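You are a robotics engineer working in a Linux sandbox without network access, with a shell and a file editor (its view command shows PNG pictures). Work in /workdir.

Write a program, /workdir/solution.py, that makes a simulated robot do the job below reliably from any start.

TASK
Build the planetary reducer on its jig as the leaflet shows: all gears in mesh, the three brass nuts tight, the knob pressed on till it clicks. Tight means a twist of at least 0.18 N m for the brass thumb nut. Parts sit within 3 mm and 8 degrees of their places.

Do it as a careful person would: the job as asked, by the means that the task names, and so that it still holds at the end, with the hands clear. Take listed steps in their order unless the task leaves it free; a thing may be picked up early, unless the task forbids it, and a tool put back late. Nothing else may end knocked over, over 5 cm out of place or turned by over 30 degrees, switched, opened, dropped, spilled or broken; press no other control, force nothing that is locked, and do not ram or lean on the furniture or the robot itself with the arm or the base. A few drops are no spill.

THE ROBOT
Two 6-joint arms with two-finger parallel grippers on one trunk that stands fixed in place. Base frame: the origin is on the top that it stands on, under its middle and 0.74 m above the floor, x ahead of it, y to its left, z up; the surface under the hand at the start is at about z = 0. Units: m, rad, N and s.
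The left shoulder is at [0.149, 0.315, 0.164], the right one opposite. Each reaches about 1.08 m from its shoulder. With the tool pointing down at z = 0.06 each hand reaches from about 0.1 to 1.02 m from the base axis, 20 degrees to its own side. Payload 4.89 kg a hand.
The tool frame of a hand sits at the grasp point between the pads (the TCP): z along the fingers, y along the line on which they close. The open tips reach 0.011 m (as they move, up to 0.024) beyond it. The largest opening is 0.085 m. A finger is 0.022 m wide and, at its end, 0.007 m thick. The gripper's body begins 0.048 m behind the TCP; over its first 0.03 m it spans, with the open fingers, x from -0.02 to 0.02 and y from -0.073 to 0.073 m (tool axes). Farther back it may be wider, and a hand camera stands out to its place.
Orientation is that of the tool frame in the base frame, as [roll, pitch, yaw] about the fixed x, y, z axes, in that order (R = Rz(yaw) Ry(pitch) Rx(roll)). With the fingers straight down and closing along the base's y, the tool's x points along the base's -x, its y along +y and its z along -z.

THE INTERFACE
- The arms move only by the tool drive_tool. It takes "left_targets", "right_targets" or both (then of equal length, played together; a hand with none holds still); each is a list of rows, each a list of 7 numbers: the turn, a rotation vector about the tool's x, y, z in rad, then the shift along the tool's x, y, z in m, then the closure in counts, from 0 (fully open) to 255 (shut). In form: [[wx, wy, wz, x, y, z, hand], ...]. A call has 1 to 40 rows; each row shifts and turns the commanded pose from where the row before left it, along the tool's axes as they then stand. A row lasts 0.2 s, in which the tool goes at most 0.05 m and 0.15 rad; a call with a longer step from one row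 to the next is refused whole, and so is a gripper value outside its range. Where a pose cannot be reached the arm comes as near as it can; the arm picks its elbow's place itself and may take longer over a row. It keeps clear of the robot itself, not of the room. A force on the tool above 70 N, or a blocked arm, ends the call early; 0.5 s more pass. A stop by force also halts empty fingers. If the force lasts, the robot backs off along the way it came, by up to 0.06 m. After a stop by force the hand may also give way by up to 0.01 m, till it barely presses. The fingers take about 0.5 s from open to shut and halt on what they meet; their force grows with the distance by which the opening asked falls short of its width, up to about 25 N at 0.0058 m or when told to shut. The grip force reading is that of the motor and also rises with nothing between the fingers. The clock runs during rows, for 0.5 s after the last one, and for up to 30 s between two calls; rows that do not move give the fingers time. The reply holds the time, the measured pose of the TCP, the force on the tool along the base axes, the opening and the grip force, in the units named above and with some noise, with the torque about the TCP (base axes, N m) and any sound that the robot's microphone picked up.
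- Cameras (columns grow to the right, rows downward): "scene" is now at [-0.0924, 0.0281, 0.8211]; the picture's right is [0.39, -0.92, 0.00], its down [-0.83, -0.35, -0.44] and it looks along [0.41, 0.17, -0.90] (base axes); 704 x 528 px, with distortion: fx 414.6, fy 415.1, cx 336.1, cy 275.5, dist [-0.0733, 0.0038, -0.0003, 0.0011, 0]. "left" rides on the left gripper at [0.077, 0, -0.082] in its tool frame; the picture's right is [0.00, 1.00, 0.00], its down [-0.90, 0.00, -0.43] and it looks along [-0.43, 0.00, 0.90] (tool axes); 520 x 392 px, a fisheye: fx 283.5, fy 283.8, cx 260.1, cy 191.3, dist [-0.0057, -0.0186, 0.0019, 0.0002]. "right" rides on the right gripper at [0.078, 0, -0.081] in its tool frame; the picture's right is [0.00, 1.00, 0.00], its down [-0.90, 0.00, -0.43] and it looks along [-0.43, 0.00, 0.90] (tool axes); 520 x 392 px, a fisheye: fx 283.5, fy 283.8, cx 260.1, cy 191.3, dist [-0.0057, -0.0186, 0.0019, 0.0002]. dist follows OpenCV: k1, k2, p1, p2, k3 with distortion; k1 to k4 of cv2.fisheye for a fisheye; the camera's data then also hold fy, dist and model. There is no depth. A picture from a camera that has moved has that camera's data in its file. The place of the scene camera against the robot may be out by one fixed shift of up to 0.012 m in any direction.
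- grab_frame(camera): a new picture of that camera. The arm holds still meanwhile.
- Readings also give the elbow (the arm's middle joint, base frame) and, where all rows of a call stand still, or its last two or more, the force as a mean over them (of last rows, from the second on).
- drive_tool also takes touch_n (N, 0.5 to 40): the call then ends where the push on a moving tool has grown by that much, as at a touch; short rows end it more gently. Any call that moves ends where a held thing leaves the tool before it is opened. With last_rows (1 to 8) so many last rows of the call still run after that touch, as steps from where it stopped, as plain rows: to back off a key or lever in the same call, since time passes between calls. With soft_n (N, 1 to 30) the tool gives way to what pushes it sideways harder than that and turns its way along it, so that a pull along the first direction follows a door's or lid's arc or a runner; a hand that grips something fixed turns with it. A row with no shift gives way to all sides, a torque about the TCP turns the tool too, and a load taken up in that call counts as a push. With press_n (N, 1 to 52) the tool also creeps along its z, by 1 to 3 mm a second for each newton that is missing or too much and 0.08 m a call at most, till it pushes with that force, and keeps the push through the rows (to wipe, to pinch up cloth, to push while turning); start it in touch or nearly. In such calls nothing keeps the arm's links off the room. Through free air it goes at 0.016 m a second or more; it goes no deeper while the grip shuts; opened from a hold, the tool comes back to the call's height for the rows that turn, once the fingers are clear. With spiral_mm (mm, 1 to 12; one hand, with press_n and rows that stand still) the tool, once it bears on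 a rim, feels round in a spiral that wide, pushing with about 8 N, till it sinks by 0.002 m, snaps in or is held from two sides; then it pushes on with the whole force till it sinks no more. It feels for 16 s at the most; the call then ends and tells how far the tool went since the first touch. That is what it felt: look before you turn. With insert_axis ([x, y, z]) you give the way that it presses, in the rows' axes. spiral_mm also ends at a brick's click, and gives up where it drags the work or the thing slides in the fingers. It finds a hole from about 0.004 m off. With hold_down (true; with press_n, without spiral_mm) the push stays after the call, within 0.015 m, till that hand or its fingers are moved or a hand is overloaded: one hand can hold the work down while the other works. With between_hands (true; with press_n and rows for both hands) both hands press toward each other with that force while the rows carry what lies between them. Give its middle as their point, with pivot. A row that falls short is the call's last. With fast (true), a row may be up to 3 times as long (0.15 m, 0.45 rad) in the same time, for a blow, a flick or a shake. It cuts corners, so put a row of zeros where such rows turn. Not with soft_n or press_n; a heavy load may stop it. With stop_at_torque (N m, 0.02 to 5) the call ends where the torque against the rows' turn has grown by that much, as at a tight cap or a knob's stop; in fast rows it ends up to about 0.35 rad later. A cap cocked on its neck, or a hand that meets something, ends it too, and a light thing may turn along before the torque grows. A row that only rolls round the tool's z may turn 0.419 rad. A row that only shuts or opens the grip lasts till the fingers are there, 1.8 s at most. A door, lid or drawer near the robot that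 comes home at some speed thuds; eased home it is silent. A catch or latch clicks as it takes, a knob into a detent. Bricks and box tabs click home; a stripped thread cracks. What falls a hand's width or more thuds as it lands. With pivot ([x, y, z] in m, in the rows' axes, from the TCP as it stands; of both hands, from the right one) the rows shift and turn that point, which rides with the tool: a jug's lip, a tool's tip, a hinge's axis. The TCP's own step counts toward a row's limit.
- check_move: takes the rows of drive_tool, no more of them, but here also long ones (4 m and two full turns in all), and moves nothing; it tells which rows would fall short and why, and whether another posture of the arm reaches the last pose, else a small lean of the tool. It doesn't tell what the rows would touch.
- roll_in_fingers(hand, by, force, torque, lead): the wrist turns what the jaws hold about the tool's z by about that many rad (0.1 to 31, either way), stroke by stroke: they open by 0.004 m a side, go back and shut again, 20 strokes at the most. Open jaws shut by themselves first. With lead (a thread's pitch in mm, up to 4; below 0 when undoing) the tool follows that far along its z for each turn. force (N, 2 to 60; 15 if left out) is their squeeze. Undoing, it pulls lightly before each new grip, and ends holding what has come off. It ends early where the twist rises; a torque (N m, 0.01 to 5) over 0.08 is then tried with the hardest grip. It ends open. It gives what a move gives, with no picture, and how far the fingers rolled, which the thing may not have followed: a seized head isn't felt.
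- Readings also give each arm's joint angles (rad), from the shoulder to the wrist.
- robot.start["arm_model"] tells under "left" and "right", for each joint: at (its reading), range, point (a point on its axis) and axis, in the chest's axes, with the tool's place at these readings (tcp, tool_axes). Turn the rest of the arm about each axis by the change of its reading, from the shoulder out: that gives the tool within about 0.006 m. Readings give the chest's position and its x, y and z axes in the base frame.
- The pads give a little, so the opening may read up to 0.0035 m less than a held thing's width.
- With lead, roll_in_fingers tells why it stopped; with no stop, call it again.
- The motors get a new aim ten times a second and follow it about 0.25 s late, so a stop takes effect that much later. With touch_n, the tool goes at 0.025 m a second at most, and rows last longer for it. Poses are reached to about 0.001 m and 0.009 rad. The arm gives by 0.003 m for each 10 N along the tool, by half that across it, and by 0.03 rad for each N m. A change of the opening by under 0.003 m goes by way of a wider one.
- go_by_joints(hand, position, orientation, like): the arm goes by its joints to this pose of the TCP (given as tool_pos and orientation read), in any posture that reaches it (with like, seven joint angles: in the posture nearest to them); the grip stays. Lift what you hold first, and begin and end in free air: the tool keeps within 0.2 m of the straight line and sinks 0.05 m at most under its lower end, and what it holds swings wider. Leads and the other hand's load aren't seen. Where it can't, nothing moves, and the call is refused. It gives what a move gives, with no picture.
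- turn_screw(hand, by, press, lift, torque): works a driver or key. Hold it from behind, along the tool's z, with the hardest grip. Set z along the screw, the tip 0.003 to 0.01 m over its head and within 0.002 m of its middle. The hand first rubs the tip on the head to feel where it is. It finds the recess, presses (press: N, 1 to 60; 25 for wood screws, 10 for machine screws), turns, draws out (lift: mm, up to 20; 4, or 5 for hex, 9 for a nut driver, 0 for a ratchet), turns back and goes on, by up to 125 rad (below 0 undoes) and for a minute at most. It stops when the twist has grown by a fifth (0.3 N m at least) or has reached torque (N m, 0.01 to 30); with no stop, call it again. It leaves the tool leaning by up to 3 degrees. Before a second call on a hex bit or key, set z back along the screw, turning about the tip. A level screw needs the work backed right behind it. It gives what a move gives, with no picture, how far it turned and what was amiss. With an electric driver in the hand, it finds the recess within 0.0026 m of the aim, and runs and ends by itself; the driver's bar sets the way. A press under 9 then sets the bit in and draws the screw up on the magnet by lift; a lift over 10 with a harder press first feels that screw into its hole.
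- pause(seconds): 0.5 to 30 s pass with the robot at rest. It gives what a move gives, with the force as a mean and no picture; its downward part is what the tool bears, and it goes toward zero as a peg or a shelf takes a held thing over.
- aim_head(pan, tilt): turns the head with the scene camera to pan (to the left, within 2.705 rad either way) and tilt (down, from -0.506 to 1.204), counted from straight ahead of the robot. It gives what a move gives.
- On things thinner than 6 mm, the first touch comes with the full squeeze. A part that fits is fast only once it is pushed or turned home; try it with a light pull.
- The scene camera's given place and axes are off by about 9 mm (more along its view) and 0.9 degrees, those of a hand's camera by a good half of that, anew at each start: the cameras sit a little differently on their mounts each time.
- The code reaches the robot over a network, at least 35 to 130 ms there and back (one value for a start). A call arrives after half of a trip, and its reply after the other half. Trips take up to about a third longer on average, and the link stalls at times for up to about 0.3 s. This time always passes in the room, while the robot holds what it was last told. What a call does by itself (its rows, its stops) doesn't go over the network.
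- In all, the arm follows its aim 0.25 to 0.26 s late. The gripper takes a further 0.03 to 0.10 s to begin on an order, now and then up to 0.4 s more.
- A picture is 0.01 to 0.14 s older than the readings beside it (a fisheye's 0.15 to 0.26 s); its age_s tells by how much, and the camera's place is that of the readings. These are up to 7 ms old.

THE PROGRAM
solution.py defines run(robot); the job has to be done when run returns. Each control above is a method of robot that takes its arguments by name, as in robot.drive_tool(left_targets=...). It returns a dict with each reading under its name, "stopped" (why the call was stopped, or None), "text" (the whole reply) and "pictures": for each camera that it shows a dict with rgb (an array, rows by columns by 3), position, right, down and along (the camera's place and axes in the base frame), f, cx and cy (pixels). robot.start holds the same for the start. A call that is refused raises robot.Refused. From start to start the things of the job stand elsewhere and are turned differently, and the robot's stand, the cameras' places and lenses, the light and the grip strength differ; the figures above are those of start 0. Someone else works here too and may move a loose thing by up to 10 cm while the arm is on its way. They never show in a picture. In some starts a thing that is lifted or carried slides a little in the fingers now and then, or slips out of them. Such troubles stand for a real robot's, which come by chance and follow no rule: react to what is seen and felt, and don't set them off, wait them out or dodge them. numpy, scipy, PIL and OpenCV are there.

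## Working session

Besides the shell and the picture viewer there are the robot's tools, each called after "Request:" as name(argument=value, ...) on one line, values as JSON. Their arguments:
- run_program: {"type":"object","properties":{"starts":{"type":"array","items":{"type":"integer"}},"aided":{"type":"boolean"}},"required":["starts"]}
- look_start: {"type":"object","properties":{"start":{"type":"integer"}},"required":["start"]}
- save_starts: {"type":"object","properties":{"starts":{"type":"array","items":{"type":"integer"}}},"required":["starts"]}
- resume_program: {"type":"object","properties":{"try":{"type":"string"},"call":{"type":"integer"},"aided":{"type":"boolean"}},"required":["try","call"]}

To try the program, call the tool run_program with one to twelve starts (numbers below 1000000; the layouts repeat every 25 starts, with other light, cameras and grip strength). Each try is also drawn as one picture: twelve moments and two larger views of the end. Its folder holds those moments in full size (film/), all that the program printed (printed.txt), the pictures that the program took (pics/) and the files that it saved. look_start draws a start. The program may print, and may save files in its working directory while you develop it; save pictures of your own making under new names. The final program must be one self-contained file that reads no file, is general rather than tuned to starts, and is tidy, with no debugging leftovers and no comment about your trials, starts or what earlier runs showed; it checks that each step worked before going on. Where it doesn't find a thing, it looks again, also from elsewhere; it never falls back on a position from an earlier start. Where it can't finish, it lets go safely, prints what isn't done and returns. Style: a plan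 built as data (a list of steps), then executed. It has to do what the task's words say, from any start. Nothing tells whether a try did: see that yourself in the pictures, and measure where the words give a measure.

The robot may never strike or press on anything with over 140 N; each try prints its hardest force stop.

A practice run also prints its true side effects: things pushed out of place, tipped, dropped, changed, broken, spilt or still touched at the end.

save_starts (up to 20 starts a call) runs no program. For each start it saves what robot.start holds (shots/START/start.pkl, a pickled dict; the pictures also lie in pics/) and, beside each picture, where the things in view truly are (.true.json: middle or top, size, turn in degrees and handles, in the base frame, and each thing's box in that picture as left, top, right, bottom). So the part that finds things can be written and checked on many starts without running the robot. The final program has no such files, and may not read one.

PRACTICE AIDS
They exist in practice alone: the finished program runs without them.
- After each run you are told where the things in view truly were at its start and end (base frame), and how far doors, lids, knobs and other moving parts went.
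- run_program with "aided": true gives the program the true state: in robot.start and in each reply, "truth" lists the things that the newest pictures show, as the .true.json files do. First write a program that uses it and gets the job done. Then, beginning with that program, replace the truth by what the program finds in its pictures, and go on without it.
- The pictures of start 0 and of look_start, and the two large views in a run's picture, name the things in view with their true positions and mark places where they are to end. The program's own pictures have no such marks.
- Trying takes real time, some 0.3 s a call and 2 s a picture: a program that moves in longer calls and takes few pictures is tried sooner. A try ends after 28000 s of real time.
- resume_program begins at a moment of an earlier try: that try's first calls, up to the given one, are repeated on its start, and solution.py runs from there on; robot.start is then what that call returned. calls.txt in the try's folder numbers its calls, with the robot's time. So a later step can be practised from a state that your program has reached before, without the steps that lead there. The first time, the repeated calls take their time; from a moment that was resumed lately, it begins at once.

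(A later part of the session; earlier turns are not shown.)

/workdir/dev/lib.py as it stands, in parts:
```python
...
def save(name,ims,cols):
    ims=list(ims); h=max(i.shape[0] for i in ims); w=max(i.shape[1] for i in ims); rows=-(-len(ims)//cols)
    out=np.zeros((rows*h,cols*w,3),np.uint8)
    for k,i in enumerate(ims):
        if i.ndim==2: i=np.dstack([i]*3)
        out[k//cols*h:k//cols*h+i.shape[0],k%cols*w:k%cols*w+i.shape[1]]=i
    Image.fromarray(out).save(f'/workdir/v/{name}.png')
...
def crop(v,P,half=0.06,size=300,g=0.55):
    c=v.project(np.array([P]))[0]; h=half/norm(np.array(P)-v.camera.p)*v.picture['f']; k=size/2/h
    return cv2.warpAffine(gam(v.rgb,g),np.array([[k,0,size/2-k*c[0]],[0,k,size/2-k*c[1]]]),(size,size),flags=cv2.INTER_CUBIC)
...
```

```bash
cd /workdir; cmp solution.py dev/final_041.py && cmp solution.py runs/041_start143/solution.py && echo same; python3 -c "
from PIL import Image
o=Image.new('RGB',(5*380,2*300))
for i in range(10):
    im=Image.open(f'runs/041_start{134+i}/film.png').convert('RGB').crop((60,620,580,1000)).resize((380,300)); o.paste(im,(380*(i%5),300*(i//5)))
o.save('v/end041.png')"
```

```text
same
```

View /workdir/v/end041.png

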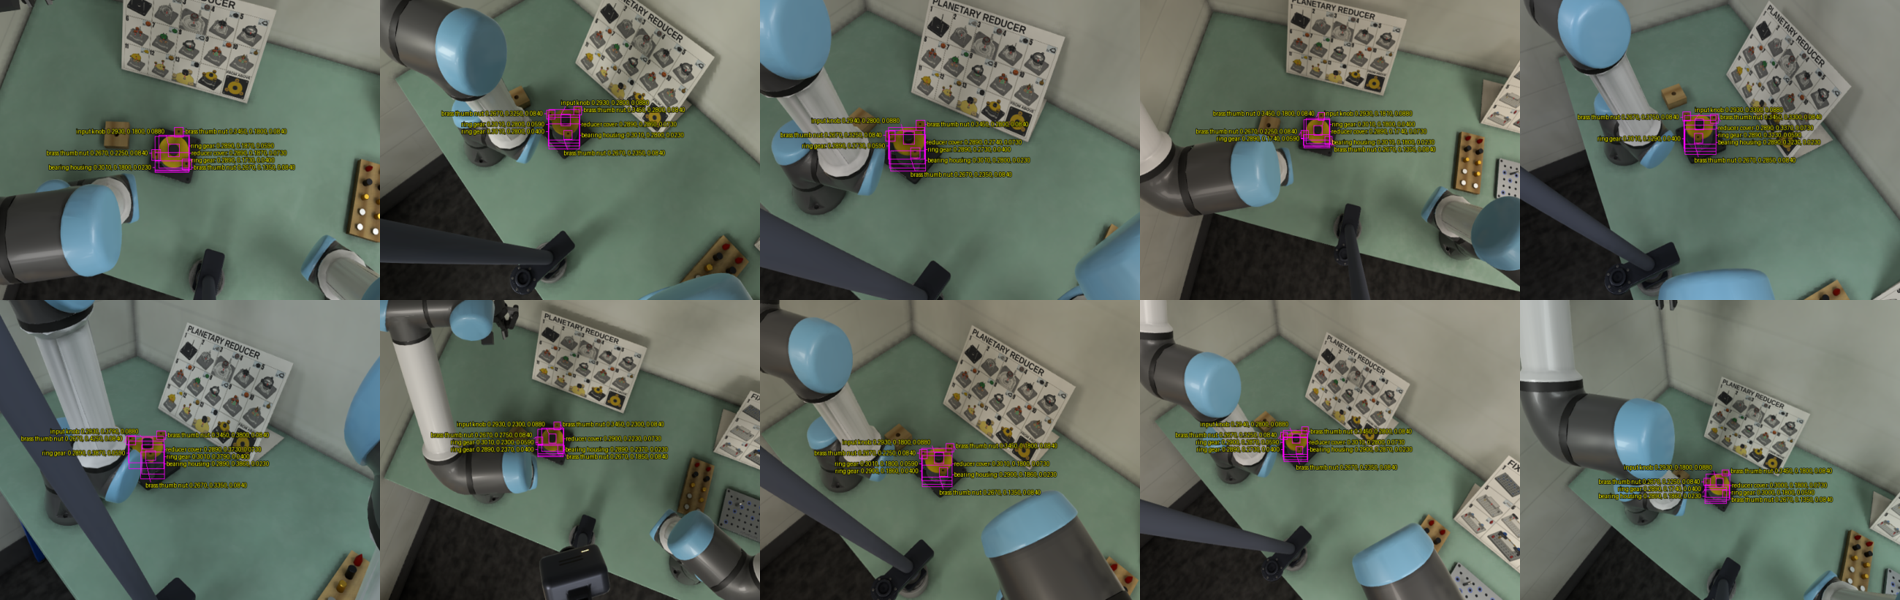

